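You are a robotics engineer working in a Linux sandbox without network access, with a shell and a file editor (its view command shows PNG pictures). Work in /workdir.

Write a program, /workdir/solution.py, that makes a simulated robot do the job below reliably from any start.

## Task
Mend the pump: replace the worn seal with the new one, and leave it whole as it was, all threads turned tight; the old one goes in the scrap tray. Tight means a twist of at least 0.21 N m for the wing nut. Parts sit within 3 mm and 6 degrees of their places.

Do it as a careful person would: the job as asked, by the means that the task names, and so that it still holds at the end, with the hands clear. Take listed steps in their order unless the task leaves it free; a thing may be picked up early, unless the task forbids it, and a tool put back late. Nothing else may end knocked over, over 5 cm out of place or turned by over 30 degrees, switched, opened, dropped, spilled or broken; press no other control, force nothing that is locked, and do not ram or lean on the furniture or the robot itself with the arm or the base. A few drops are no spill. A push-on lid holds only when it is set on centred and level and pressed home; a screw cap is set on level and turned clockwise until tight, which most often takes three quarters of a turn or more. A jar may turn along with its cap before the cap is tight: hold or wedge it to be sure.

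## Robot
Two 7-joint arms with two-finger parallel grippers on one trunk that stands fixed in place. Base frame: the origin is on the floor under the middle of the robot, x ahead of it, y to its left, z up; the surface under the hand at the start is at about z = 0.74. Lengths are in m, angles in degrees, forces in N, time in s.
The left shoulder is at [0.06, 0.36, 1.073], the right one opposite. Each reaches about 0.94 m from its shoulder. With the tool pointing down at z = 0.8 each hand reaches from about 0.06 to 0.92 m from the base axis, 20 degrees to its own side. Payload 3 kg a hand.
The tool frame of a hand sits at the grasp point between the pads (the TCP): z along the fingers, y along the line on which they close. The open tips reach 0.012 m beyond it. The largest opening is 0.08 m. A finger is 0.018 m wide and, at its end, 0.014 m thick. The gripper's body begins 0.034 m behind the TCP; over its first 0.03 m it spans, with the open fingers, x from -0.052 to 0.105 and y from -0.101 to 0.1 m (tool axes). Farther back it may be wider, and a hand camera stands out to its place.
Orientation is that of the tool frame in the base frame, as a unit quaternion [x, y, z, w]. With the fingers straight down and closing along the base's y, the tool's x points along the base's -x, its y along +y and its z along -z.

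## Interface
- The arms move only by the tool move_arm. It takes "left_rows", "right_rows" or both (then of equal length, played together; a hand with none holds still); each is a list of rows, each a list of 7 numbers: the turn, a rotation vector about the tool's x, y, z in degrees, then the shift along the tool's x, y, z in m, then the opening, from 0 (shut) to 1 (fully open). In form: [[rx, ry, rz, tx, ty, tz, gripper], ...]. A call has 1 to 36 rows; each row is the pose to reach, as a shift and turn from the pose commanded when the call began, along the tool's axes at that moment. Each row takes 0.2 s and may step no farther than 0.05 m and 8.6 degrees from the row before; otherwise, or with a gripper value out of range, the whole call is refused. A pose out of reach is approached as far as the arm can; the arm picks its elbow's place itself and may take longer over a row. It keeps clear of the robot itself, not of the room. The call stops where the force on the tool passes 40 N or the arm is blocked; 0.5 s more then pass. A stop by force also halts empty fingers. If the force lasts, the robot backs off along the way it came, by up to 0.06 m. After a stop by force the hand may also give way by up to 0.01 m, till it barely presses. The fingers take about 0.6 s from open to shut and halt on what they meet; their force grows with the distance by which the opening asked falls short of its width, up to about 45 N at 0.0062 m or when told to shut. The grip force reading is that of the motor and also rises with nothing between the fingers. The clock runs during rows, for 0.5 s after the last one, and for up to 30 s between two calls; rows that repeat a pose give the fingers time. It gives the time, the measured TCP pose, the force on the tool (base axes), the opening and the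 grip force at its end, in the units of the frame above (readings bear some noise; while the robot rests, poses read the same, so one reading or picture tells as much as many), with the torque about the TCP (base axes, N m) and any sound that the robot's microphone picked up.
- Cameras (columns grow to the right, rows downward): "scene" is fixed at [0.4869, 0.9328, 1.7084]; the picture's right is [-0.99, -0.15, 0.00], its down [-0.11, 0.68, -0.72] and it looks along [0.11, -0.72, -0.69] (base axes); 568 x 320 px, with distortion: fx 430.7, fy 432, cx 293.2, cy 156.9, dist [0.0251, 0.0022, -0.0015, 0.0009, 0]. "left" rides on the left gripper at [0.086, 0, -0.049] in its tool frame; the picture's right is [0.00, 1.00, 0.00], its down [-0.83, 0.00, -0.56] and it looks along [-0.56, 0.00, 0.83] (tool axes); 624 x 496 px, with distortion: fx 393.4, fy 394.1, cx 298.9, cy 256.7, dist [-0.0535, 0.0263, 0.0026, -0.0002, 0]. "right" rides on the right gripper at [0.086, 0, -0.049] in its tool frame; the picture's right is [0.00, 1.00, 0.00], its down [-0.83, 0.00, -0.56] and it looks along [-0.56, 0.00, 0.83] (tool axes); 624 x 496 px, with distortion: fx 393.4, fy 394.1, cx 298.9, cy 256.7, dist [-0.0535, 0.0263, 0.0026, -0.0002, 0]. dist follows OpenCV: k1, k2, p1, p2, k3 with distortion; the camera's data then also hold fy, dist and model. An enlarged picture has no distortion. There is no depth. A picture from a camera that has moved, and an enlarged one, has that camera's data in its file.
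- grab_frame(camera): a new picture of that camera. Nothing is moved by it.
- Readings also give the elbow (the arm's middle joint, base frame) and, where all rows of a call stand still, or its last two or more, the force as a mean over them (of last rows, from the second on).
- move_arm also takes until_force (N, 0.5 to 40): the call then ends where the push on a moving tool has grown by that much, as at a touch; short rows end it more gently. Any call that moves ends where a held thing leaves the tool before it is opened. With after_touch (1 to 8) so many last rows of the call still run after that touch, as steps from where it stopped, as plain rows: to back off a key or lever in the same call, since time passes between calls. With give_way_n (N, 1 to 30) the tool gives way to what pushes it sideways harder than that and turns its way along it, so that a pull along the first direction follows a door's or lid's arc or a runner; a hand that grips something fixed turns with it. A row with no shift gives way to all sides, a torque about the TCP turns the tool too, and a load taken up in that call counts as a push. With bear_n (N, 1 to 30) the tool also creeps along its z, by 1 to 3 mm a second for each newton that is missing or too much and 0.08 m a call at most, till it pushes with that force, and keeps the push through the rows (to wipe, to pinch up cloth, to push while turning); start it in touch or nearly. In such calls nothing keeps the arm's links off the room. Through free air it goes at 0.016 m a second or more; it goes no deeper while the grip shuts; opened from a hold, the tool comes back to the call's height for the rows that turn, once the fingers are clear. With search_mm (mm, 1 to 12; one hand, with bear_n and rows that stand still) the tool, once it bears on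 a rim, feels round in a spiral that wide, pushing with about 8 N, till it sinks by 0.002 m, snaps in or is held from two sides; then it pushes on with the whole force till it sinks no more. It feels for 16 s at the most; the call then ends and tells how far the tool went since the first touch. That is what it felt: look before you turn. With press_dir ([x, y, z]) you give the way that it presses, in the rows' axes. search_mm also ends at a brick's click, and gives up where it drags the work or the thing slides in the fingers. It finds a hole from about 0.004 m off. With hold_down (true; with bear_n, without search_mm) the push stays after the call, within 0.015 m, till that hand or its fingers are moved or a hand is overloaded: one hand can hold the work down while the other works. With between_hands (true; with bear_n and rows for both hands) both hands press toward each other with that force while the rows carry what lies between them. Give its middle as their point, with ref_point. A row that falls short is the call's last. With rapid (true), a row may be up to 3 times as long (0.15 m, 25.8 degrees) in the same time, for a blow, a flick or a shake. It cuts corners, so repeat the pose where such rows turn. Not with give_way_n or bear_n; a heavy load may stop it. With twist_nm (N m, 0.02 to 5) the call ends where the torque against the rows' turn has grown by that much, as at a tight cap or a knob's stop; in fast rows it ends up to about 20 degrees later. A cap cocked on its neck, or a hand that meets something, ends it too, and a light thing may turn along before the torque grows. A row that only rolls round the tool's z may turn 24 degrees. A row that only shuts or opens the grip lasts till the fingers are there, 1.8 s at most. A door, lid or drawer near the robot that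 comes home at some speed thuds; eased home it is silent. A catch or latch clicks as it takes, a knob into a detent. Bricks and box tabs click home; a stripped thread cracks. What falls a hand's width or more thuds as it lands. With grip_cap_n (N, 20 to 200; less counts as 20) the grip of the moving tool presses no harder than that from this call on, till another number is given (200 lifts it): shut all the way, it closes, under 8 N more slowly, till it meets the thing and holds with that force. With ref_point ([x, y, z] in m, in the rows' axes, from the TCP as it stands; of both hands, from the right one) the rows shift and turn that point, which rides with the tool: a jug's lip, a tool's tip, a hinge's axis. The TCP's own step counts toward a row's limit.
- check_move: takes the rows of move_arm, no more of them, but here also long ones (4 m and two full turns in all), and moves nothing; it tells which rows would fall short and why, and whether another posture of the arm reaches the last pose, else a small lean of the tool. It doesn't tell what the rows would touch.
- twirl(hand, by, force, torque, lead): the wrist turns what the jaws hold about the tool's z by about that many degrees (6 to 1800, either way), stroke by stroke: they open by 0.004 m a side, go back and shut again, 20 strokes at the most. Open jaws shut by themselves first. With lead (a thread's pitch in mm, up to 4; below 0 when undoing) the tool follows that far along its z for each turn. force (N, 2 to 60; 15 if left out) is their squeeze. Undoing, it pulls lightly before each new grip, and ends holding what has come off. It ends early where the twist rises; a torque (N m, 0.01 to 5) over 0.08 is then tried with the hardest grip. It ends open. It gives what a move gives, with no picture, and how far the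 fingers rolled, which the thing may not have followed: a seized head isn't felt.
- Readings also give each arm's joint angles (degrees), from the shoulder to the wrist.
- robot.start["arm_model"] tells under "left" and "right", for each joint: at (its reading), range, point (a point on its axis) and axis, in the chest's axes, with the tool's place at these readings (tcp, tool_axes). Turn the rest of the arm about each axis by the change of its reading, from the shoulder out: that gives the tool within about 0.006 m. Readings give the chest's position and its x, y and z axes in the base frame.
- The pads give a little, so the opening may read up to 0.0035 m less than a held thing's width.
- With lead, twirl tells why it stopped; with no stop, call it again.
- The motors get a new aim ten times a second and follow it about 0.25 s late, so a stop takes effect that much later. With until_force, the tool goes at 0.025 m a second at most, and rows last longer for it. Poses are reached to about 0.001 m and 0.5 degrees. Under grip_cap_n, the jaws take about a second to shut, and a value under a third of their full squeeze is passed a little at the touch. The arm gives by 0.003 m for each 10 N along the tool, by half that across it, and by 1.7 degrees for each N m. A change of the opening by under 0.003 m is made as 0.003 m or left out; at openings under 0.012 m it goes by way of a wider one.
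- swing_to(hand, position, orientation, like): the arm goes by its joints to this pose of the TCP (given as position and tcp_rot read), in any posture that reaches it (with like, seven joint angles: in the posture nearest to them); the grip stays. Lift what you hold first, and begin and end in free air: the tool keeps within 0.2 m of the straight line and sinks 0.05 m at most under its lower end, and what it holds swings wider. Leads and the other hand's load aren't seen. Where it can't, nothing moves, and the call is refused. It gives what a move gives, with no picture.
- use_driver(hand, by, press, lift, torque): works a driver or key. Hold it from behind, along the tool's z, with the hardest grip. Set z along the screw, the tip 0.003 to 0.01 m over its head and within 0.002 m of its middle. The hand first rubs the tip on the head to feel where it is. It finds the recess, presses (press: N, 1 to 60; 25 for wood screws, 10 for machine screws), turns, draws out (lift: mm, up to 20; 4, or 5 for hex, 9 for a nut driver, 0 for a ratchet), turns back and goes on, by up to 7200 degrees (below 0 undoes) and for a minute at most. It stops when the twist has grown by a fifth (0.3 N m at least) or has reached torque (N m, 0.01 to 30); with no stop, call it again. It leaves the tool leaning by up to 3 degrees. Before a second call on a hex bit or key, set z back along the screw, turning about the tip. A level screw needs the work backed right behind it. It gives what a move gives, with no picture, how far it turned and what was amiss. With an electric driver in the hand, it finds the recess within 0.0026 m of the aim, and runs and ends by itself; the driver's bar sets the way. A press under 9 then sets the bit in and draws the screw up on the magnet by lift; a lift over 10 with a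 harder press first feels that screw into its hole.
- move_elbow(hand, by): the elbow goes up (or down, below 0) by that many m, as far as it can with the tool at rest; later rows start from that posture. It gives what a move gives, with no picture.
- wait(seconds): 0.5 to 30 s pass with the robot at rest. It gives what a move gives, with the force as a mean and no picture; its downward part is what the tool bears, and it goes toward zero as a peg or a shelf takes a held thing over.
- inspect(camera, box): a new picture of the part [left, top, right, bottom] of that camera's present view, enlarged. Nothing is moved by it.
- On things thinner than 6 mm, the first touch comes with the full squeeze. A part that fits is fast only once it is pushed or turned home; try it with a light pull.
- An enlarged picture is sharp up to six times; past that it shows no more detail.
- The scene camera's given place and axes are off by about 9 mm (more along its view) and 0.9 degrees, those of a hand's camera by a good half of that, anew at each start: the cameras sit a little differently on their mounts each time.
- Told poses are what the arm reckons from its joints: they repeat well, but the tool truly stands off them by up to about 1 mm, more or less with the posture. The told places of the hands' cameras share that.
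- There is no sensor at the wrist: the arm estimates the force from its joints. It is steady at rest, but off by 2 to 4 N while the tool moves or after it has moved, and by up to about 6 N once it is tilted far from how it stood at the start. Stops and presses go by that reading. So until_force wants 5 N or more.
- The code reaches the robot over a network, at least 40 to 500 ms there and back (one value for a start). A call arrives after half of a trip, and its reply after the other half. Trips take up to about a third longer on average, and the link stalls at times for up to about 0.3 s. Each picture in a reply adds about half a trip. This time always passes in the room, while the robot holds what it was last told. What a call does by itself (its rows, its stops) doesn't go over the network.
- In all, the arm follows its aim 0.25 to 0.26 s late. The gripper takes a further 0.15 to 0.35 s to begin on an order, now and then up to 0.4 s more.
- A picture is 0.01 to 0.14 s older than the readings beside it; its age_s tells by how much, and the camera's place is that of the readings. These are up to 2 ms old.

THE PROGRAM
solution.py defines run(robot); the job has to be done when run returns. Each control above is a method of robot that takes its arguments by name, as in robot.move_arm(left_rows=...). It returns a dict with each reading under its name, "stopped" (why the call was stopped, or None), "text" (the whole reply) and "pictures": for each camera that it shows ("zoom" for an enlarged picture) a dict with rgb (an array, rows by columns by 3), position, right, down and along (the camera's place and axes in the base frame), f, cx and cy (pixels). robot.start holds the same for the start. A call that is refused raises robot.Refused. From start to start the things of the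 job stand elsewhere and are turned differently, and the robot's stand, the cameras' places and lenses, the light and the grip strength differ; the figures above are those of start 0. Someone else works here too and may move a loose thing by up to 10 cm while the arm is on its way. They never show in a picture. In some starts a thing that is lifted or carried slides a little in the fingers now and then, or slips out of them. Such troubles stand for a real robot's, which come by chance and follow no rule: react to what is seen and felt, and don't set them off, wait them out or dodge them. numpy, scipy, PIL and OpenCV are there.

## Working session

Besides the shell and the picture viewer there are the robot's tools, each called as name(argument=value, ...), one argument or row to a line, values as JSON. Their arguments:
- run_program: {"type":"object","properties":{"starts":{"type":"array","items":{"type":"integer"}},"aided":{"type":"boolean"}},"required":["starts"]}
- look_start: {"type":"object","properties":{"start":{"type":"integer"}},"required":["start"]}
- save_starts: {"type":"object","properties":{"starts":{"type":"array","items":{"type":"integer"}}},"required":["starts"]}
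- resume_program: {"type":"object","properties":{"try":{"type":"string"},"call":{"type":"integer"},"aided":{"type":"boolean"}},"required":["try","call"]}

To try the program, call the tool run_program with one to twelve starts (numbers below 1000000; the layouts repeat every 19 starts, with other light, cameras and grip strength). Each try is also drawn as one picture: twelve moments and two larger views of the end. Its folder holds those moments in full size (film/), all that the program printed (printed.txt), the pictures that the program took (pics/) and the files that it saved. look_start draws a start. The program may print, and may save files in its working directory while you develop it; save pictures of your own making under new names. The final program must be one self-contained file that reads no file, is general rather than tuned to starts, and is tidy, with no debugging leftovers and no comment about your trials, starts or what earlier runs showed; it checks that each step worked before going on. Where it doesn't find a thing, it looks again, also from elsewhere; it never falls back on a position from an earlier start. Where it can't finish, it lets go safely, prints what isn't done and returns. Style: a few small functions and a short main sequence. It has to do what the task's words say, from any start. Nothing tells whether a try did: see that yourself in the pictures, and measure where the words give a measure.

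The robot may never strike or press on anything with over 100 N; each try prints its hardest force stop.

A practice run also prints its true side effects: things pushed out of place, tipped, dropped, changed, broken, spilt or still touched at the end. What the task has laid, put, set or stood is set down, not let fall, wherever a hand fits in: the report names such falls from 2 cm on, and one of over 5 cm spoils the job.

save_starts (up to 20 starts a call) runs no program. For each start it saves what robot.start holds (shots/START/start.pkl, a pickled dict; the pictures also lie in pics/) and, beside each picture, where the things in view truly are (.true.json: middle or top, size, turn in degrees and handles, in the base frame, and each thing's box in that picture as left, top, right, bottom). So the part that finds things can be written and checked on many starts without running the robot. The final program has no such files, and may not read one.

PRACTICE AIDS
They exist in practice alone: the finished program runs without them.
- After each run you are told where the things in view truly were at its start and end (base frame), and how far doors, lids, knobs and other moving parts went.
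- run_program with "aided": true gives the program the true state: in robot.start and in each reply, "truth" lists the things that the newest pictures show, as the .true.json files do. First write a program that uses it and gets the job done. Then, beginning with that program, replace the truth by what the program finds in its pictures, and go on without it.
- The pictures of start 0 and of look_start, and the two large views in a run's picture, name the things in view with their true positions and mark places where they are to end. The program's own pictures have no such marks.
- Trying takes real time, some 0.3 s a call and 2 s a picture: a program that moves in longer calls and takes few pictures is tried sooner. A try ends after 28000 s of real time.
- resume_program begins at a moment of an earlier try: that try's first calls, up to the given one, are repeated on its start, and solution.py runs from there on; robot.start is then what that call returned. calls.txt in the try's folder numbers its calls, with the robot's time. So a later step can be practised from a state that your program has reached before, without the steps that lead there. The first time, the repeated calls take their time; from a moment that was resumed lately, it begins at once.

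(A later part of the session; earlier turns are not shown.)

```bash
cd /workdir; sed -n 470,900p solution.py
```

```text
# Moving. An aim is x, y, z of the TCP, the tool's lean about x and y, and its yaw.

DOWN = frame(turn=(0, 180, 0))
TIP = 0.0125
PALM = Shape([np.vstack([box((-22, 22), (-100, 100), (-34,)), box((-33, 33), (-102, 102), (-50, -100))]),
              box((-52, -25), (-18, 18), (-34, -80)), box((68, 105), (-18, 18), (-34, -75)),
              box((30, 70), (-6, 6), (-55, -90)), lathe((55, -100), (65, -260), sides=8)], spacing=8)
FINGER = Shape([np.vstack([box((-9, 9), (0, 14), (12,)), box((-10, 10), (0, 20.5), (-12,))]),
                np.vstack([box((-10, 10), (7, 20.5), (-12,)), box((-11, 11), (12, 26.5), (-34,))])], spacing=3)


def tool_pose(aim):
    return frame(aim[:3], (aim[3], aim[4], 0)) @ upright(yaw=aim[5]) @ DOWN


def aim_of(pose, near):
    """The aim for a tool pose, with the yaw that is nearest to a given one."""
    axis = np.cross((0, 0, -1), pose[:3, 2])
    lean = axis / (np.linalg.norm(axis) + 1e-12) * np.degrees(np.arccos(np.clip(-pose[2, 2], -1, 1)))
    yaw = yaw_of(frame(turn=-lean) @ pose @ DOWN)
    return np.array([*pose[:3, 3], *lean[:2], near + (yaw - near + 180) % 360 - 180])


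def leaning(yaw, lean):
    """The tool leaning about the line on which the fingers close. With a lean above 0 the camera goes up."""
    return upright(yaw=yaw) @ frame(turn=(0, lean, 0)) @ DOWN


def dip(lean):
    """How far the fingers reach below the TCP."""
    return TIP * np.cos(np.radians(lean)) + 0.009 * abs(np.sin(np.radians(lean)))


def shifted(aim, x=0.0, y=0.0, z=0.0, yaw=0.0):
    return np.asarray(aim) + (x, y, z, 0, 0, yaw)


def backed(aim, distance):
    return shifted(aim, *(-distance * tool_pose(aim)[:3, 2]))


def line(start, end, step=0.04, turn=7.0):
    """Evenly spaced aims after start, up to end."""
    change = end - start
    count = max(np.linalg.norm(change[:3]) / step, (np.linalg.norm(change[3:5]) + abs(change[5])) / turn, 1)
    return list(np.linspace(start, end, int(np.ceil(count - 1e-6)) + 1)[1:])


class Arm:
    def __init__(self, robot, side):
        self.robot, self.side, self.reply = robot, side, robot.start
        self.sign = 1 if side == 'left' else -1
        self.aim, self.opening = aim_of(self.pose(), 0), 0.08
        self.home = np.array([0.36, 0.42 * self.sign, 1.08, 0, 0, 0])
        self.shoulder = robot.start['chest position'] + np.array(robot.start['arm_model'][side]['point'][1])
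        self.lens, self.mount = View(robot.start['pictures'][side]), np.eye(4)
        self.lens.told = between(self.pose(), self.lens.told)
        self.load, self.hold, self.least_gap, self.sounds = None, None, 0.0, ''

    def read(self, what):
        return np.array(self.reply[f'{self.side}_{what}'], float)

    def pose(self):
        return frame(self.read('position'), Rotation.from_quat(self.read('tcp_rot')).as_rotvec(degrees=True))

    def aim_for(self, pose):
        return aim_of(pose, -60 * self.sign)

    def reaches(self, aim):
        """Whether the upper arm and forearm span the way to the wrist, and the wrist can bend and turn so far."""
        axis = tool_pose(aim)[:3, 2]
        way = aim[:3] - 0.207 * axis - self.shoulder
        along, across = way @ axis, np.linalg.norm(np.cross(way, axis)) - 0.088
        span = np.hypot(along, across)
        if not 0.25 < span < 0.709:
            return False
        bend = np.degrees(np.arctan2(across, along) - np.arccos((span ** 2 + 0.0476) / (0.786 * span)))
        return bend > -13 and -200 <= aim[5] * self.sign <= 80

    def pieces(self, aim, opening):
        tool = tool_pose(aim)
        pieces = [Thing('palm', PALM, pose=tool)]
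        if self.load:
            pieces.append(replace(self.load, pose=tool @ self.hold))
        return pieces + [Thing('finger', FINGER, pose=tool @ upright(yaw=turn) @ upright(y=opening / 2))
                         for turn in (0, 180)]

    def call(self, control, **arguments):
        """Use a control that moves the arm. Tells whether it ran to its end, and checks that the load is still held."""
        try:
            self.reply = getattr(self.robot, control)(**arguments)
        except self.robot.Refused as refusal:
            self.aim = self.aim_for(self.pose())
            raise Trouble(f'the {self.side} arm refused a move: {refusal}') from None
        self.sounds += self.reply.get('heard') or ''
        if self.reply['stopped']:
            self.aim = self.aim_for(self.pose())
        if self.load and self.opening == 0 and self.read('finger_gap') < self.least_gap:
            thing = self.load
            thing.pose = self.pose() @ self.hold
            self.let_go(thing)
            raise Trouble(f'the {thing.name} left the fingers')
        return not self.reply['stopped']

    def rows(self, steps):
        """Pairs of aim and opening, as the robot takes them."""
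        rows, turn = [], np.zeros(3)
        for aim, opening in steps:
            change = between(tool_pose(self.aim), tool_pose(aim))
            before, turn = turn, turn_of(change)
            if np.linalg.norm(turn - before) > 180:
                turn -= 360 * turn / np.linalg.norm(turn)
            rows.append([float(value) for value in (*turn, *change[:3, 3], min(1, opening / 0.08))])
        return {f'{self.side}_rows': rows}

    def play(self, steps, **guards):
        """Go through pairs of aim and opening. Tells whether the arm got to the end of them."""
        for first in range(0, len(steps), 36):
            rows = self.rows(steps[first:first + 36])
            self.aim, self.opening = steps[first:first + 36][-1]
            if not self.call('move_arm', **rows, **guards):
                return False
        return True

    def move(self, *aims, opening=None, step=0.04, turn=7.0, **guards):
        opening = self.opening if opening is None else opening
        aims = [self.aim, *map(np.array, aims)]
        path = [aim for start, end in zip(aims, aims[1:]) for aim in line(start, end, step, turn)]
        return self.play([(aim, opening) for aim in path + aims[-1:]], **guards)

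    def go(self, *aims, **how):
        """Move through free air, and check that the hand arrives."""
        if not self.move(*aims, **how) or np.linalg.norm(self.read('position') - self.aim[:3]) > 0.006:
            self.aim = self.aim_for(self.pose())
            raise Trouble(f'the {self.side} hand did not get to its aim: {self.reply["stopped"] or "out of reach"}')

    def settle(self, aim, like=None):
        """Go to an aim, and be rid of the drift that stops leave in the commanded pose. Joint angles may be given."""
        self.go(aim)
        turn = Rotation.from_matrix(tool_pose(aim)[:3, :3]).as_quat()
        self.call('swing_to', hand=self.side, position=aim[:3].tolist(), orientation=turn.tolist(),
                  like=list(like or self.reply[f'{self.side}_joint angles']))

    def lower(self, aim, force=8):
        """Move slowly to an aim. Tells whether the way was free; a touch counts when it is felt twice."""
        return any(self.move(aim, step=0.003, until_force=force) for _ in range(2))

    def grip(self, opening):
        self.play([(self.aim, opening)] * 2)
        return float(self.read('finger_gap'))

    def let_go(self, thing):
        self.load = None
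        self.grip(max(self.read('finger_gap'), thing.width) + thing.play)
        self.move(backed(self.aim, HOVER))

    def look(self, point=None, radius=None, blockers=()):
        """An enlarged picture of a ball around a point, or of all that the camera sees."""
        size = np.array(self.lens.log.shape[1::-1])
        middle = half = size / 2
        if point is not None:
            point = carry(np.linalg.inv(self.pose()), point)
            self.lens.mount = self.mount
            distance = np.linalg.norm(point - self.lens.eye())
            half = half * np.clip(1.15 * self.lens.f * radius / distance / half[1], 1 / 6, 1)
            middle = np.clip(self.lens.project(point), half, size - half)
        corners = [int(value) for value in (*(middle - half), *(middle + half))]
        picture = self.robot.inspect(camera=self.side, box=corners)['pictures']['zoom']
        _, *own = self.pieces(self.aim_for(self.pose()), self.read('finger_gap'))
        view = View(picture, self.mount, [*blockers, *own])
        view.told[:3, 3] = (self.pose() @ self.lens.told)[:3, 3]
        return view

    def check_hold(self):
        """See how the load sits: it may have turned as the fingers shut, or slid in them since."""
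        thing, tool = self.load, self.pose()
        view = self.look(carry(tool @ self.hold, thing.shape.middle), thing.shape.radius + 0.006)
        view.told = between(tool, view.told)
        view.blockers = [replace(finger, pose=between(tool, finger.pose)) for finger in view.blockers[-2:]]
        slides = box((0,), np.linspace(-0.001, 0.001, 5), np.linspace(-0.002, 0.008, 21))
        holds = [self.hold @ upright(yaw=turn) for turn in (0, -2.5, 2.5, -5, 5)]
        seen, hold = refine(view, thing, best_pose(view, thing.shape, holds, slides, 0.0005)[1], (1, 2))
        if seen < SEEN - 0.13:
            raise Trouble(f'the {thing.name} sits askew in the fingers')
        if thing.shape is IMPELLER:  # one vane is like the next: it takes the hexagonal bore to tell the turn
            fits = [fit([view], HEXAGON, hold @ upright(yaw=turn), 0.001, (1, 2, 5)) for turn in range(-30, 30, 10)]
            hold = max(fits, key=lambda each: view.agreement(HEXAGON, each))
        self.hold = hold


# The bench: where things are, and where a hand has room

class Bench:
    def __init__(self, robot):
        self.left, self.right = Arm(robot, 'left'), Arm(robot, 'right')
        self.things = make_things()
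        self.pump = self.things['pump']
        self.height, self.wood, self.views, self.misses = 0.74, None, [], []

    def partner(self, arm):
        return self.right if arm is self.left else self.left

    def others(self, *but):
        but = (*but, self.left.load, self.right.load)
        return [thing for thing in self.things.values() if thing.pose is not None and thing not in but]

    def seat(self, part):
        return self.pump.pose @ part.seat

    def on_pump(self, part):
        """Whether a part is on its shaft or stud, at whatever height."""
        offset = between(self.seat(part), part.pose)
        return np.linalg.norm(offset[:2, 3]) < 0.004 and offset[2, 3] > -0.004 and tilt_of(offset) < 20

    def stands(self, thing):
        return tilt_of(thing.pose) < 1 and abs(thing.pose[2, 3] - self.height) < 0.001

    def room(self, arm, aim, opening, *but):
        """The least distance from a hand and its load to the things, and from its body to the bench."""
        least = min(0.02, carry(tool_pose(aim), PALM.corners)[:, 2].min() - self.height)
        for a, b in product(arm.pieces(aim, opening), self.others(*but)):
            if b.distance(a.middle) - a.shape.radius < least and a.distance(b.middle) - b.shape.radius < least:
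                least = min(least, *(d.distance(carry(c.pose, c.shape.skin)).min() for c, d in ((a, b), (b, a))))
        return least

    def raised(self, arm, aim, opening):
        """An aim, raised till the hand and its load pass over the bench and all things."""
        pieces = arm.pieces(aim, opening)
        lift = max(0, self.height + 0.015 - min(piece.bottom for piece in pieces))
        for a, b in product(pieces, self.others()):
            if np.linalg.norm((a.middle - b.middle)[:2]) < a.shape.radius + b.shape.radius + 0.02:
                for c, d, way in ((a, b, 0.4), (b, a, -0.4)):
                    points = carry(between(d.pose, c.pose), c.shape.skin)
                    lift = max(lift, 0.4 * d.shape.passage(points, way * d.pose[2:3, :3], 0.01).max())
        return shifted(aim, z=lift)

    def travel(self, arm, aim, opening=None):
        """Go to an aim over whatever is in the way: an empty hand high, a load low and gently."""
        other = self.partner(arm)
        if aim is not arm.home and np.abs(other.aim - other.home).max() > 0.01:
            self.travel(other, other.home)
        if aim is not arm.home and not arm.load and abs(arm.read('joint angles')[2]) > 45:
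            self.travel(arm, arm.home)  # the upper arm has twisted by and by
            arm.settle(arm.home, arm.robot.start[f'{arm.side}_joint angles'])
        gap = max(arm.read('finger_gap'), opening or 0)
        path = np.array([arm.aim, *line(arm.aim, aim, 0.025 if arm.load else 0.04)])
        path[:, 2] = self.height + arm.load.grip + 0.025 if arm.load else np.maximum(path[:, 2], self.height + 0.08)
        heights = np.pad([self.raised(arm, place, gap)[2] for place in path], 1, mode='edge')
        path[:, 2] = np.max([heights[:-2], heights[1:-1], heights[2:]], axis=0)
        arm.go(*path, aim, opening=opening, step=0.025 if arm.load else 0.048)

    def sight(self, arm, thing, span=0.008):
        """Whether a thing shows near where it is thought to be. If so, its pose is brought up to date."""
        seen, pose = spot(arm.look(thing.middle, thing.shape.radius + span, self.others(thing)), thing, span)
        if seen > SEEN:
            thing.pose = pose
        return seen > SEEN


# Looking for a thing that has fallen or was moved

def resting_places(bench, thing, span):
    """Where within span a thing may have come to rest, on the bench or on other things, the nearest first."""
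    level = (*thing.pose[:2, 3], bench.height) + grid(span, 0.006)
    places = [level]
    for other in bench.others(thing):
        near = level[np.linalg.norm((level - other.middle)[:, :2], axis=1) < other.shape.radius]
        for top in other.shape.tops:
            above = near + (0, 0, other.pose[2, 3] + top - bench.height)
            places.append(above[other.distance(above - (0, 0, 0.001)) < thing.shape.radius - 0.011])
    places = np.vstack(places)
    places = places[places[:, 0] > 0.28]
    for other in bench.others(thing):
        places = places[other.distance(places + (0, 0, 0.004)) > 0.002]
    if thing.seat is not None:
        places = np.vstack([places, carry(bench.seat(thing), box((0,), (0,), np.arange(0, 0.04, 0.003)))])
    return places[np.argsort(np.linalg.norm((places - thing.middle)[:, :2], axis=1))]


def lookout(bench, arm, thing, side, height):
    """Bring a hand to where its camera looks at a thing from one side, or as near to that as it gets."""
    yaw = side * arm.sign
    aim = np.array([*carry(upright(*thing.middle[:2], bench.height, yaw), (0.05 - height / 2, 0, height)), 0, 0, yaw])
    while not arm.reaches(aim) or bench.room(arm, aim, 0.08) < 0.02:
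        aim[:3] += 0.05 * (arm.home[:3] - aim[:3])
    bench.travel(arm, aim, 0.08)


def scan(bench, arm, thing, span, askew):
    """Look closely at each spot in view that is not bare wood. Gives the likeliest finds with their pictures."""
    shape, others, finds = thing.shape, bench.others(thing), []
    view, places, step = arm.look(blockers=others), resting_places(bench, thing, span), shape.radius / 14
    big = shape.radius > 0.04
    places = places[view.tinted(replace(thing, pose=np.eye(4)), bench.wood, places) if big
                    else view.busy(places + shape.middle)]
    places = places[view.shows(places[:, None] + ring(0.007, shape.middle[2] * 2, sides=4)).sum(axis=1) > 1]
    while len(places):
        near = np.linalg.norm(places - places[0], axis=1) < 0.04
        middle, tile, places = places[near].mean(axis=0), places[near], places[~near]
        view = arm.look(middle + shape.middle, 0.03 + shape.radius, others)
        shifts = (tile[:, None] - middle + grid(0.0022, step)).reshape(-1, 3)
        _, pose = best_pose(view, shape, [frame(middle) @ pose for pose in thing.attitudes(askew)], shifts, step)
        score, pose = climb([view], shape, pose)
        finds.append((score, replace(thing, pose=pose), view))
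    return [find[1:] for find in sorted(finds, key=lambda find: -find[0])[:4] if find[0] > 0.3]


def confirm(bench, arm, thing, find, view, side):
    """Check a find from another side, also for which end is up. If it holds, the thing gets its pose."""
    lookout(bench, arm, find, side, 0.19)
    views = [view, arm.look(find.middle, find.shape.radius + 0.015, bench.others(thing))]
    ends = [find.pose, find.pose @ frame((0, 0, 2 * find.shape.middle[2]), (180, 0, 0))]
    ends = [triangulate(views, replace(find, pose=pose), 0.012, find.shape.radius / 12, range(6)) for pose in ends]
    find = max((replace(find, pose=climb(views, find.shape, pose)[1]) for pose in ends),
               key=lambda each: evidence(views, each))
    if (agreement(views, find) < SEEN or min(agreement([each], find) for each in views) < SEEN - 0.1
            or find.bottom < bench.height - 0.004 or any(other.encloses(find) for other in bench.others(thing))
            or thing.tint and not any(each.tinted(find, bench.wood) for each in views)):
        return False
    level = tilt_of(find.pose) < 8 and abs(find.pose[2, 3] - bench.height) < 0.002
    thing.pose = upright(*find.pose[:2, 3], bench.height, yaw_of(find.pose)) if level else find.pose
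    return True


def hunt(bench, thing):
    """Look for a thing from all sides: near where it was last, lying askew, farther off, and all over the bench."""
    sides, ways = (0, -90, 75, -180), ((0.12, False), (0.12, True), (0.3, False))
    order = sorted(product(range(4), range(3)), key=lambda pair: pair[0] + 1.2 * pair[1])
    looks = [(thing.pose, sides[side], *ways[way]) for side, way in order]
    spread = [upright(x, bench.pump.pose[1, 3] + y) for x, y in product((0.42, 0.7), (-0.5, -0.25, 0, 0.25))]
    looks += [(centre, side, 0.16, False) for side in sides[:2] for centre in spread]
    for centre, side, span, askew in looks:
        arm, thing.pose = bench.left if centre[1, 3] > -0.1 else bench.right, centre
        lookout(bench, arm, thing, side, 0.25)
        for find, view in scan(bench, arm, thing, span, askew):
            for other_side in sorted(sides, key=lambda each: abs(each - side))[1:3]:
                if confirm(bench, arm, thing, find, view, other_side):
                    return
    raise Lost(f'the {thing.name} is nowhere to be seen')


# Picking up and setting down. Ways of doing so have a cost; one by which a thing is left lying costs this much:

LYING = 400
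LEANS = (-25, -12, 0, 10, 20, 30, 40, 50)

# The leans at which a hand can let go of a thing, each with the level that the bench may then have at most
STANCES = [(leaning(0, lean), min(-dip(lean) - 0.001, carry(leaning(0, lean), PALM.corners)[:, 2].min() - 0.003))
           for lean in (*LEANS, 60, 70, 80)]


def cheapest(bench, choices, *but):
    """Of choices of cost, arm, aim and opening, the cheapest that is in reach, has room and has not failed before."""
    fine, least = [], np.inf
    for cost, arm, aim, opening in sorted(choices, key=lambda choice: choice[0]):
        if cost < least and arm.reaches(aim) and arm.reaches(backed(aim, HOVER)):
            rooms = np.array([bench.room(arm, backed(aim, back), opening, *but) for back in (0, 0.01, 0.03, HOVER)])
            cost += 4000 * np.maximum(0, 0.012 - rooms).sum()
            cost += 100 * sum(np.all(np.abs(aim - miss) < (0.01, 0.01, 0.005, 12, 12, 25)) for miss in bench.misses)
            if np.all(rooms > (-0.001, -0.001, 0.001, 0.001)) and cost < least:  # the last stretch is gone by touch
                fine, least = [arm, aim, opening], cost
    return fine


def releases(thing, hold):
    """Tool poses at which to let go of a thing at the origin, each with its cost.

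    It should stand, or tip onto its foot, or else lie on its side and not on its head, and it should not fall far.
    """
    for tool, floor in STANCES:
        held = replace(thing, pose=tool @ hold)
        tilt, fall = tilt_of(held.pose), max(0, held.bottom - floor)
        cost = 3 * tilt if tilt < thing.rights else LYING * (1 + (tilt > 120)) + 3 * abs(tilt - 88)
        yield cost + 5000 * fall, upright(*-held.pose[:2, 3], fall - held.bottom) @ tool


def grasps(thing):
    """Tool poses at which the fingers can shut on a thing, each with its cost and the opening that it needs.

    They take it about its middle or, at a cost and where it does not taper, by its top.
    """
    tilt, corners = tilt_of(thing.pose), carry(thing.pose, thing.shape.corners)
    lying = 40 < tilt < 140
    yaw = np.degrees(np.arctan2(thing.pose[1, 2], thing.pose[0, 2])) if lying else yaw_of(thing.pose)
    deep = (*thing.middle[:2], max(thing.bottom + 0.002, thing.middle[2] - TIP))
    if tilt < 40:
        deep = carry(thing.pose, (0, 0, thing.grip - 0.008)) - (0, 0, TIP - 0.008)
    top = corners[corners[:, 2] > corners[:, 2].max() - 0.008]
    shallow = (*(top.min(axis=0) + top.max(axis=0))[:2] / 2, top[:, 2].max() - 0.008)
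    for tips, turn, lean in product((deep, shallow), range(0, 360, 15), LEANS):
        tool = frame(tips) @ upright(z=dip(lean)) @ leaning(yaw + turn, lean)
        hold, (x, y, z) = between(tool, thing.pose), carry(np.linalg.inv(tool), corners).T
        pinched, width, below = (2 * np.abs(y[(z < TIP + more) & (np.abs(x) < 0.012 + more)]).max(initial=0)
                                 for more in (-0.003, 0, 0.003))
        if tips is deep or below < pinched + 0.002:
            cost = 40 * (lean != 0) + 80 * (tips is shallow) + min(cost for cost, _ in releases(thing, hold))
            cost += 2 * tilt_of(hold @ DOWN) * (tilt < 40) + 200 * (turn % 180 > 0) * (lying or thing.shape is NUT)
            for risk, play in ((0, 0.009), (60, 0.004)):
                yield cost + risk, tool, max(width, thing.width * (tips is deep)) + play


def choose_grasp(bench, thing, first):
    """An arm, the first if it can, with an aim and opening at which it sees a thing and takes it best."""
    choices, others, top = [], bench.others(thing), thing.middle + ring(0.006, thing.shape.middle[2], sides=4)
    for arm, (cost, tool, opening) in product((first, bench.partner(first)), grasps(thing)):
        aim, eye = arm.aim_for(tool), carry(tool, arm.lens.eye() - (0, 0, HOVER))
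        if arm.reaches(aim) and opening < 0.08 and all(other.hides(top, eye).sum() < 2 for other in others):
            choices.append((cost + abs(aim[5] + 20 * arm.sign) / 10 + 150 * (arm is not first), arm, aim, opening))
    choice = cheapest(bench, choices, thing)
    if not choice:
        raise Trouble(f'no hand can get at the {thing.name}')
    return choice


def take(bench, thing, arm, aim, opening):
    """Look at a thing from just short of an aim, and shut the fingers on it. Tells whether they hold it as usual."""
    hold = between(tool_pose(aim), thing.pose)
    bench.misses.append(aim)
    bench.travel(arm, backed(aim, HOVER), opening)
    if not bench.sight(arm, thing):
        raise Trouble(f'the {thing.name} is not where it was')
    aim = aim_of(thing.pose @ np.linalg.inv(hold), aim[5])
    arm.settle(backed(aim, 0.022))
    gap = arm.grip(0) if arm.lower(aim) or arm.aim[2] < aim[2] + 0.002 else 0
    usual = abs(gap - thing.width) < 0.002
    if not usual and (gap < 0.0015 or bench.on_pump(thing)):
        arm.let_go(thing)
        raise Trouble(f'the fingers missed the {thing.name}')
    arm.load, arm.hold, arm.least_gap = thing, hold, 0.6 * min(gap, thing.width)
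    bench.misses.clear()
    return usual
```

```bash
cd /workdir; sed -n 900,1340p solution.py
```

```text
    return usual


def free_places(bench, arm, then):
    """Places on bare bench with room all round and in an arm's reach: first the near ones with a free way there."""
    shape, places = arm.load.shape, bench.pump.pose[:3, 3] + grid(0.3, 0.02)
    for other in bench.others():
        tall = max(*other.shape.tops, *shape.tops) > 0.04
        places = places[other.distance(places + (0, 0, 0.003)) > (0.085 if tall else 0.035) + shape.radius]
    costs = np.linalg.norm(places[:, :2] - (max(0.52, arm.aim[0] - 0.1), arm.aim[1]), axis=1)
    for other in bench.others(bench.pump):
        ways = np.linspace(arm.aim[:2], places[:, :2], 20) - other.middle[:2]
        costs += 0.1 * (np.linalg.norm(ways, axis=2).min(axis=0) < min(other.shape.radius, 0.07) + shape.radius)
    for place in places[np.argsort(costs)]:
        rim = place + ring(shape.radius + 0.02, 0)
        tints = (sample(view.log, view.project(rim)) - bench.wood for view in bench.views if view.shows(rim).all())
        reached = (then.reaches(np.array([*place + spare, 0, 0, 0])) for spare in ((0.03, 0, 0.015), (-0.04, 0, 0.1)))
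        if all(reached) and any(np.quantile(np.ptp(tint, axis=1), 0.9) < 0.3 for tint in tints):
            yield place


def landings(arm):
    """Aims at which to let go of a load at the origin, with their costs. If it lies, it should point ahead."""
    for (cost, tool), turn in product(releases(arm.load, arm.hold), range(-180, 81, 20)):
        tool = upright(yaw=turn * arm.sign) @ tool
        yield cost + abs(turn + 20) / 10 + 50 * (1 - (tool @ arm.hold)[0, 2]) * (cost >= LYING), arm.aim_for(tool)


def set_down(bench, arm, places, *but):
    """Carry a load to the first of some places that the hand can get to, leave it there and see how it rests."""
    thing, options = arm.load, list(landings(arm))
    opening = arm.read('finger_gap') + thing.play
    for limit, place in product((LYING, 2 * LYING, np.inf), islice(places, 60)):
        choices = [(cost, arm, shifted(aim, *place), opening) for cost, aim in options if cost < limit]
        choice = cheapest(bench, choices, *but)
        if choice:
            break
    else:
        raise Trouble(f'there is no place for the {thing.name}')
    aim = choice[1]
    bench.travel(arm, shifted(aim, z=0.018))
    landed = arm.lower(shifted(aim, z=-0.0005), 14 if thing.shape is COVER else 7)
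    pose = arm.pose() @ arm.hold
    thing.pose = upright(*pose[:2, 3], place[2], yaw_of(pose))
    landed = tilt_of(pose) < 8 and (landed or arm.aim[2] < aim[2] + 0.005)
    arm.let_go(thing)
    if not (landed and bench.sight(arm, thing)):
        hunt(bench, thing)


def park(bench, arm, then):
    set_down(bench, arm, free_places(bench, arm, then))


def pick(bench, thing, first):
    """Lift a thing from wherever it is. Gives the arm, and whether it holds the thing squarely."""
    arm, aim, opening = choose_grasp(bench, thing, first)
    square = take(bench, thing, arm, aim, opening) and bench.stands(thing) and np.abs(aim[3:5]).max() < 1
    arm.go(backed(arm.aim, 0.025), step=0.015)
    return arm, square


def fetch(bench, arm, thing, squarely=True):
    """Get a thing into a hand. If it has toppled, or is hard to get at, it is first stood on bare bench."""
    for _ in range(8):
        taker, square = pick(bench, thing, arm)
        if taker is arm and (square or not squarely):
            return
        park(bench, taker, arm)
    raise Trouble(f'the {thing.name} cannot be taken as needed')


# Getting to know the bench

def find_pump(bench):
    """The pump, as pictures from three places agree on it: a drawing on the leaflet may pass for it in one."""
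    left, pump = bench.left, replace(bench.pump, shape=WHOLE_PUMP, symmetry=90, pose=upright(0.65, 0.1, bench.height))
    for places in (((0.38, 0.3), (0.38, 0.0), (0.54, 0.1)), ((0.48, -0.08), (0.48, 0.28), (0.46, 0.1))):
        bench.views = []
        for x, y in places:
            bench.travel(left, np.array([x, y, 1.1, 0, 0, 0]))
            bench.views.insert(0, left.look())
        bench.wood = np.median(bench.views[0].log, axis=(0, 1))
        for view in bench.views:
            find = replace(pump, pose=search(view, pump, 0.35, bench.wood)[1])
            scores, poses = zip(*(search(each, find, 0.035) for each in bench.views))
            if np.mean(scores) > 0.27:
                return replace(pump, pose=poses[0])
    raise Lost('the pump is nowhere to be seen')


def feel_height(left, pump):
    """The height of the bench, from a touch on the top of the pump."""
    top = np.array([*carry(pump.pose, (0, 0, max(pump.shape.tops) + TIP)), 0, 0, 20])
    left.go(shifted(top, z=0.012), opening=0.022)
    if left.lower(shifted(top, z=-0.015), 5):
        raise Trouble('the top of the pump cannot be felt')
    height = left.read('position')[2] - TIP - max(pump.shape.tops)
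    left.go(shifted(top, z=0.05))
    return height


def calibrate(views, pump, free):
    """Fit a camera's mount to its pictures of the pump, from coarse to fine, and the pump's pose along free axes."""
    for reach in (0.008, 0.006, 0.004):
        pump.pose = triangulate(views, pump, 0.025, reach, free, calibrate=True)
        if free:  # the square foot looks the same after a quarter turn
            pump.pose = max((pump.pose @ upright(yaw=turn) for turn in range(0, 360, 90)),
                            key=lambda pose: agreement(views, replace(pump, pose=pose)))
    if agreement(views, pump) < SEEN:
        raise Trouble('the pictures do not show the pump clearly')


def calibrate_left(bench, pump):
    """Find the pump's pose and the left camera's mount from pictures all round the pump and a touch on it."""
    left, views = bench.left, []
    for x, y, z, yaw in ((-0.06, -0.13, 0.32, 0), (-0.06, 0.13, 0.32, 0), (-0.03, 0.03, 0.2, 70), (-0.04, 0, 0.2, 0),
                         (0, -0.03, 0.2, -80), (0, 0, 0.21, -170), (0, 0, 0.16, -110), (0, 0, 0.16, 20)):
        left.move([*(pump.pose[:3, 3] + (x, y, z)), 0, 0, yaw])
        views.append(left.look(pump.middle, 0.2 if z > 0.3 else 0.09))
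    calibrate(views, pump, (0, 1, 5))
    pump.pose[2, 3] = bench.height = feel_height(left, pump)
    calibrate(views, pump, (0, 1, 5))
    bench.views += views[:2]
    for each in (left, *bench.views):
        each.mount = views[0].mount


def calibrate_right(bench, pump):
    views = []
    for x, y, yaw in ((-0.05, -0.17, 80), (-0.14, -0.1, 50), (-0.14, -0.1, 15)):
        bench.travel(bench.right, np.array([*(pump.pose[:3, 3] + (x, y, 0.22)), 0, 0, yaw]))
        views.append(bench.right.look(pump.middle, 0.11))
    calibrate(views, pump, ())
    bench.right.mount = views[0].mount


def survey(bench):
    pump = find_pump(bench)
    calibrate_left(bench, pump)
    bench.pump.pose = pump.pose
    for part in bench.things.values():
        if part.seat is not None and part.name != 'new seal':
            part.pose = bench.seat(part)
    for name, ahead in (('leaflet', 0.15), ('tray', 0), ('new seal', 0)):
        thing = bench.things[name]
        thing.pose = upright(*pump.pose[:3, 3] + (ahead, 0, 0))
        for view in bench.views:
            view.blockers = [*map(replace, bench.others(thing)), *view.blockers[-2:]]
        seen, pose = max((spot(view, thing, 0.33, bench.wood) for view in bench.views[:1] + bench.views[3:]),
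                         key=lambda find: find[0])
        if seen > SEEN:
            thing.pose = pose
        else:
            hunt(bench, thing)
    calibrate_right(bench, pump)


# Taking the pump apart

def over(part, yaw, height=0.0):
    """The aim at which a part is gripped from straight above, or one that much higher."""
    return np.array([*carry(part.pose, (0, 0, part.grip + height)), 0, 0, yaw])


def wing_yaw(nut, least):
    """The yaw, from the least one on, at which the fingers lie along a nut's wings."""
    return least + (yaw_of(nut.pose) - least) % 180


def seated(bench, part):
    """Whether the left camera shows a part at its place in the pump."""
    seat = bench.seat(part)
    part.pose = seat @ upright(yaw=yaw_of(between(seat, part.pose)))
    return bench.sight(bench.left, part, 0.004) and np.linalg.norm(part.pose[:3, 3] - seat[:3, 3]) < 0.002


def stroke_end(nut):
    """The higher yaw of a nut's strokes: there the fingers open past the casing's neck, not against it."""
    outward = np.degrees(np.arctan2(nut.seat[1, 3], nut.seat[0, 3]))
    return np.clip((outward + 60) % 180 - 60, -20, 80)


def stroke(start, yaw):
    """Steps that turn a nut to a yaw and follow its thread."""
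    end = shifted(start, z=PITCH * (yaw - start[5]) / 360, yaw=yaw - start[5])
    return [(aim, 0) for aim in line(start, end, turn=22.5)]


def regrip(start, yaw, gap):
    """Steps that let go of a nut, swing back over its wings and shut on it again at another yaw."""
    end = shifted(start, yaw=yaw - start[5])
    swing = [shifted(start, z=0.018), *line(shifted(start, z=0.018), shifted(end, z=0.018), turn=22.5)]
    return [(start, 0)] + [(aim, gap) for aim in (start, *swing, swing[-1], end, end)] + [(end, 0)]


def comes_along(arm, steps):
    """Run steps and then pull a little. Tells whether the hand rose, or what it holds is fast."""
    pulled = shifted(steps[-1][0], z=0.0045)
    if not arm.play(steps + [(pulled, 0)]):
        raise Trouble(f'the {arm.load.name} jams: {arm.reply["stopped"]}')
    return arm.read('position')[2] > pulled[2] - 0.0015


def unscrew(bench, nut):
    left, end, seat = bench.left, stroke_end(nut), bench.seat(nut)
    bench.travel(left, over(nut, wing_yaw(nut, end - 200), HOVER), nut.opening)
    bench.sight(left, nut)
    take(bench, nut, left, over(nut, wing_yaw(nut, end - 200)), nut.opening)
    steps = [(shifted(left.aim, *(seat[:2, 3] - left.aim[:2])), 0)]
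    for _ in range(20):
        steps += stroke(steps[-1][0], end)
        if steps[-1][0][2] < seat[2, 3] + nut.grip + THREAD - 0.0005:
            left.play(steps)
        elif comes_along(left, steps):
            return
        steps = regrip(steps[-1][0], end - 180, nut.opening)
    left.let_go(nut)
    raise Trouble(f'the {nut.name} does not come off')


def lift(bench, height):
    """Draw the left hand's load up its shaft or studs, till its foot is at a height over the bench."""
    left, part = bench.left, bench.left.load
    if not left.move(shifted(left.aim, z=bench.height + height + part.grip - left.aim[2]), step=0.004):
        left.let_go(part)
        raise Trouble(f'the {part.name} is stuck')


def pull_off(bench, part):
    take(bench, part, bench.left, over(part, -20), part.opening)
    lift(bench, 0.1)


def prise_off(bench, impeller):
    """Lift the impeller off the shaft's hexagon, and rock it till the seal that clings under it lets go."""
    left = bench.left
    seals = [seal for seal in bench.others() if seal.shape is SEAL and bench.on_pump(seal)]
    take(bench, impeller, left, over(impeller, -20), impeller.opening)
    for angle in (12, 14, 16):
        lift(bench, 0.084)
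        pivot = upright(z=impeller.grip - 0.003)
        rocks = [pivot @ frame(turn=(turn, 0, 0)) @ np.linalg.inv(pivot) for turn in (angle, -angle)]
        left.move(*(left.aim_for(tool_pose(left.aim) @ rock) for rock in rocks), left.aim, turn=4)
        lift(bench, 0.103)
        if all(seated(bench, seal) for seal in seals):
            return
    lift(bench, 0.064)
    left.let_go(impeller)
    raise Trouble('the seal does not let go of the impeller')


def remove(bench, part):
    """Get a part off the pump and onto the bench."""
    if bench.on_pump(part):
        {NUT: unscrew, IMPELLER: prise_off}.get(part.shape, pull_off)(bench, part)
        park(bench, bench.left, bench.left)
    elif not bench.stands(part) or bench.pump.distance(part.middle) < 0.03 + part.shape.radius:
        park(bench, pick(bench, part, bench.left)[0], bench.left)


def in_tray(tray, thing):
    return np.all(np.abs(carry(np.linalg.inv(tray.pose), thing.middle)) < (0.044, 0.033, 0.02))


def scrap(bench, seal):
    tray = bench.things['tray']
    if in_tray(tray, seal):
        return
    arm = bench.left if bench.left.reaches(np.array([*tray.middle + (0.02, 0, 0), 0, 0, 0])) else bench.right
    if bench.on_pump(seal):
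        pull_off(bench, seal)
        if arm is bench.right:
            park(bench, bench.left, arm)
    if not arm.load:
        fetch(bench, arm, seal, squarely=False)
    set_down(bench, arm, carry(tray.pose, sorted(grid(0.015, 0.015) + (0, 0, 0.004), key=np.linalg.norm)), tray)
    if not bench.sight(arm, tray, 0.015):
        hunt(bench, tray)
    if not in_tray(tray, seal):
        raise Trouble(f'the {seal.name} is not in the tray')


# Putting it together

def seating(bench, part, yaw):
    """The aim, as near to a yaw as the part allows, at which the left hand holds it on its seat."""
    aims = [bench.left.aim_for(bench.seat(part) @ upright(yaw=turn) @ np.linalg.inv(bench.left.hold))
            for turn in range(0, 360, {IMPELLER: 60, COVER: 360}.get(part.shape, 1))]
    return min(aims, key=lambda aim: abs(aim[5] - yaw))


def bring(bench, part, height, yaw=-20):
    """Fetch a part and hold it over its seat, its foot at a height over the bench. Gives the aim that seats it."""
    left = bench.left
    if bench.on_pump(part):
        remove(bench, part)
    fetch(bench, left, part)
    bench.travel(left, shifted(seating(bench, part, yaw), z=height - part.seat[2, 3]))
    left.check_hold()
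    aim = seating(bench, part, yaw)
    left.settle(shifted(aim, z=height - part.seat[2, 3]))
    return aim


def leave(bench, part):
    """Let go of a part in the pump, and see that it sits at its place."""
    part.pose = bench.left.pose() @ bench.left.hold
    bench.left.let_go(part)
    if not seated(bench, part):
        raise Trouble(f'the {part.name} is not in its place')


def ease_on(bench, part):
    """Lower a part onto its seat. Where it catches on an edge, try a little to each side, the near one first."""
    left = bench.left
    aim = bring(bench, part, 0.101)
    for x, y, _ in ((0, 0, 0), *-ring(0.0008, 0, sides=5)):
        left.move(shifted(aim, x, y, left.read('position')[2] - aim[2] + 0.001))
        left.lower(shifted(aim, x, y), 14)
        if left.read('position')[2] < aim[2] + 0.004:
            return
    raise Trouble(f'the {part.name} does not go down to its seat')


def slide_on(bench, part):
    ease_on(bench, part)
    leave(bench, part)


def press_on(bench, part):
    """Push a part onto its seat, harder and harder, till it is heard to snap home."""
    left = bench.left
    left.sounds = ''
    ease_on(bench, part)
    aim = left.aim
    for depth in np.arange(0.004, 0.026, 0.0015):
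        if 'snap' in left.sounds or not left.move(shifted(aim, z=-depth), step=0.002):
            break
    left.move(aim)
    if 'snap' not in left.sounds:
        raise Trouble(f'the {part.name} does not snap home')
    leave(bench, part)


def run_down(left, nut, steps, bottom):
    """Turn a nut stroke by stroke till the twist rises near the bottom of its thread, or twice in one stroke."""
    for _ in range(16):
        start, end = steps[-1][0], steps[-1][0][5]
        left.play(regrip(start, end + 180, nut.opening))
        steps = stroke(left.aim, end)
        if not left.play(steps, twist_nm=0.35):
            if steps[-1][0][2] < bottom or not left.play(stroke(left.aim, end), twist_nm=0.35):
                return


def tighten(bench, nut):
    """Take a nut by its wings and turn it till the twist is well over what is asked, or prises the fingers apart."""
    left = bench.left
    for _ in range(3):
        aim = over(nut, wing_yaw(nut, -100), 0.009)
        left.settle(backed(aim, 0.02))
        left.lower(aim)
        prised, tight = left.grip(0) + 0.0012, False
        enough = max(0, left.read('wrist_torque')[2]) + TIGHT
        while left.aim[5] > -195 and not tight:
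            left.move(shifted(left.aim, yaw=-5))
            twist = left.read('wrist_torque')[2]
            tight = twist > enough or left.read('finger_gap') > prised
        nut.pose = bench.seat(nut) @ upright(yaw=left.aim[5])
        left.let_go(nut)
        if tight and seated(bench, nut):
            print(f'The {nut.name} is tight, at a twist of {twist:.2f} N m.')
            return
    raise Trouble(f'the {nut.name} does not get tight')


def screw_on(bench, nut):
    left = bench.left
    home = bring(bench, nut, 0.098, stroke_end(nut))
    start = shifted(home, z=THREAD - 0.0002)
    left.lower(start, 10)
    steps = stroke(start, start[5] - 180)
    if comes_along(left, steps):
        raise Trouble(f'the {nut.name} does not take the thread')
    run_down(left, nut, steps, home[2] + 0.0005)
    leave(bench, nut)
    tighten(bench, nut)


# The job

def persist(step, bench, part):
    """Do a step. After a trouble put down what is held, look for the part and begin the step again."""
    for attempt in range(10):
        try:
            for arm in (bench.left, bench.right):
                if arm.load:
                    park(bench, arm, bench.left)
            if attempt:
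                hunt(bench, part)
            return step(bench, part)
        except Lost:
            raise
        except Trouble as trouble:
            print('Trying again:', trouble)
    raise Trouble(f'too many troubles with the {part.name}')


def withdraw(bench):
    """Put down whatever is still held, and take both hands away."""
    for arm in (bench.left, bench.right):
        with suppress(Trouble):
            if arm.load:
                park(bench, arm, arm)
        with suppress(Trouble):
            if arm.load:
                arm.lower(shifted(arm.aim, z=bench.height - arm.aim[2]))
                arm.let_go(arm.load)
        with suppress(Trouble):
            bench.travel(arm, arm.home)


NUTS = ['wing nut 1', 'wing nut 2', 'wing nut 3']
STEPS = [*((remove, name) for name in (*NUTS, 'casing', 'retainer', 'impeller')), (scrap, 'worn seal'),
         (slide_on, 'new seal'), (slide_on, 'impeller'), (press_on, 'retainer'), (slide_on, 'casing'),
         *((screw_on, name) for name in reversed(NUTS))]


def run(robot):
    bench, steps = Bench(robot), list(STEPS)
    try:
        survey(bench)
        while steps:
            step, name = steps[0]
            persist(step, bench, bench.things[name])
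            steps.pop(0)
        print('The pump is mended and the worn seal is in the tray.')
    except Trouble as trouble:
        print(f'Stopped because {trouble}. Not done:', '; '.join(f'{step.__name__} {name}' for step, name in steps))
    withdraw(bench)
```

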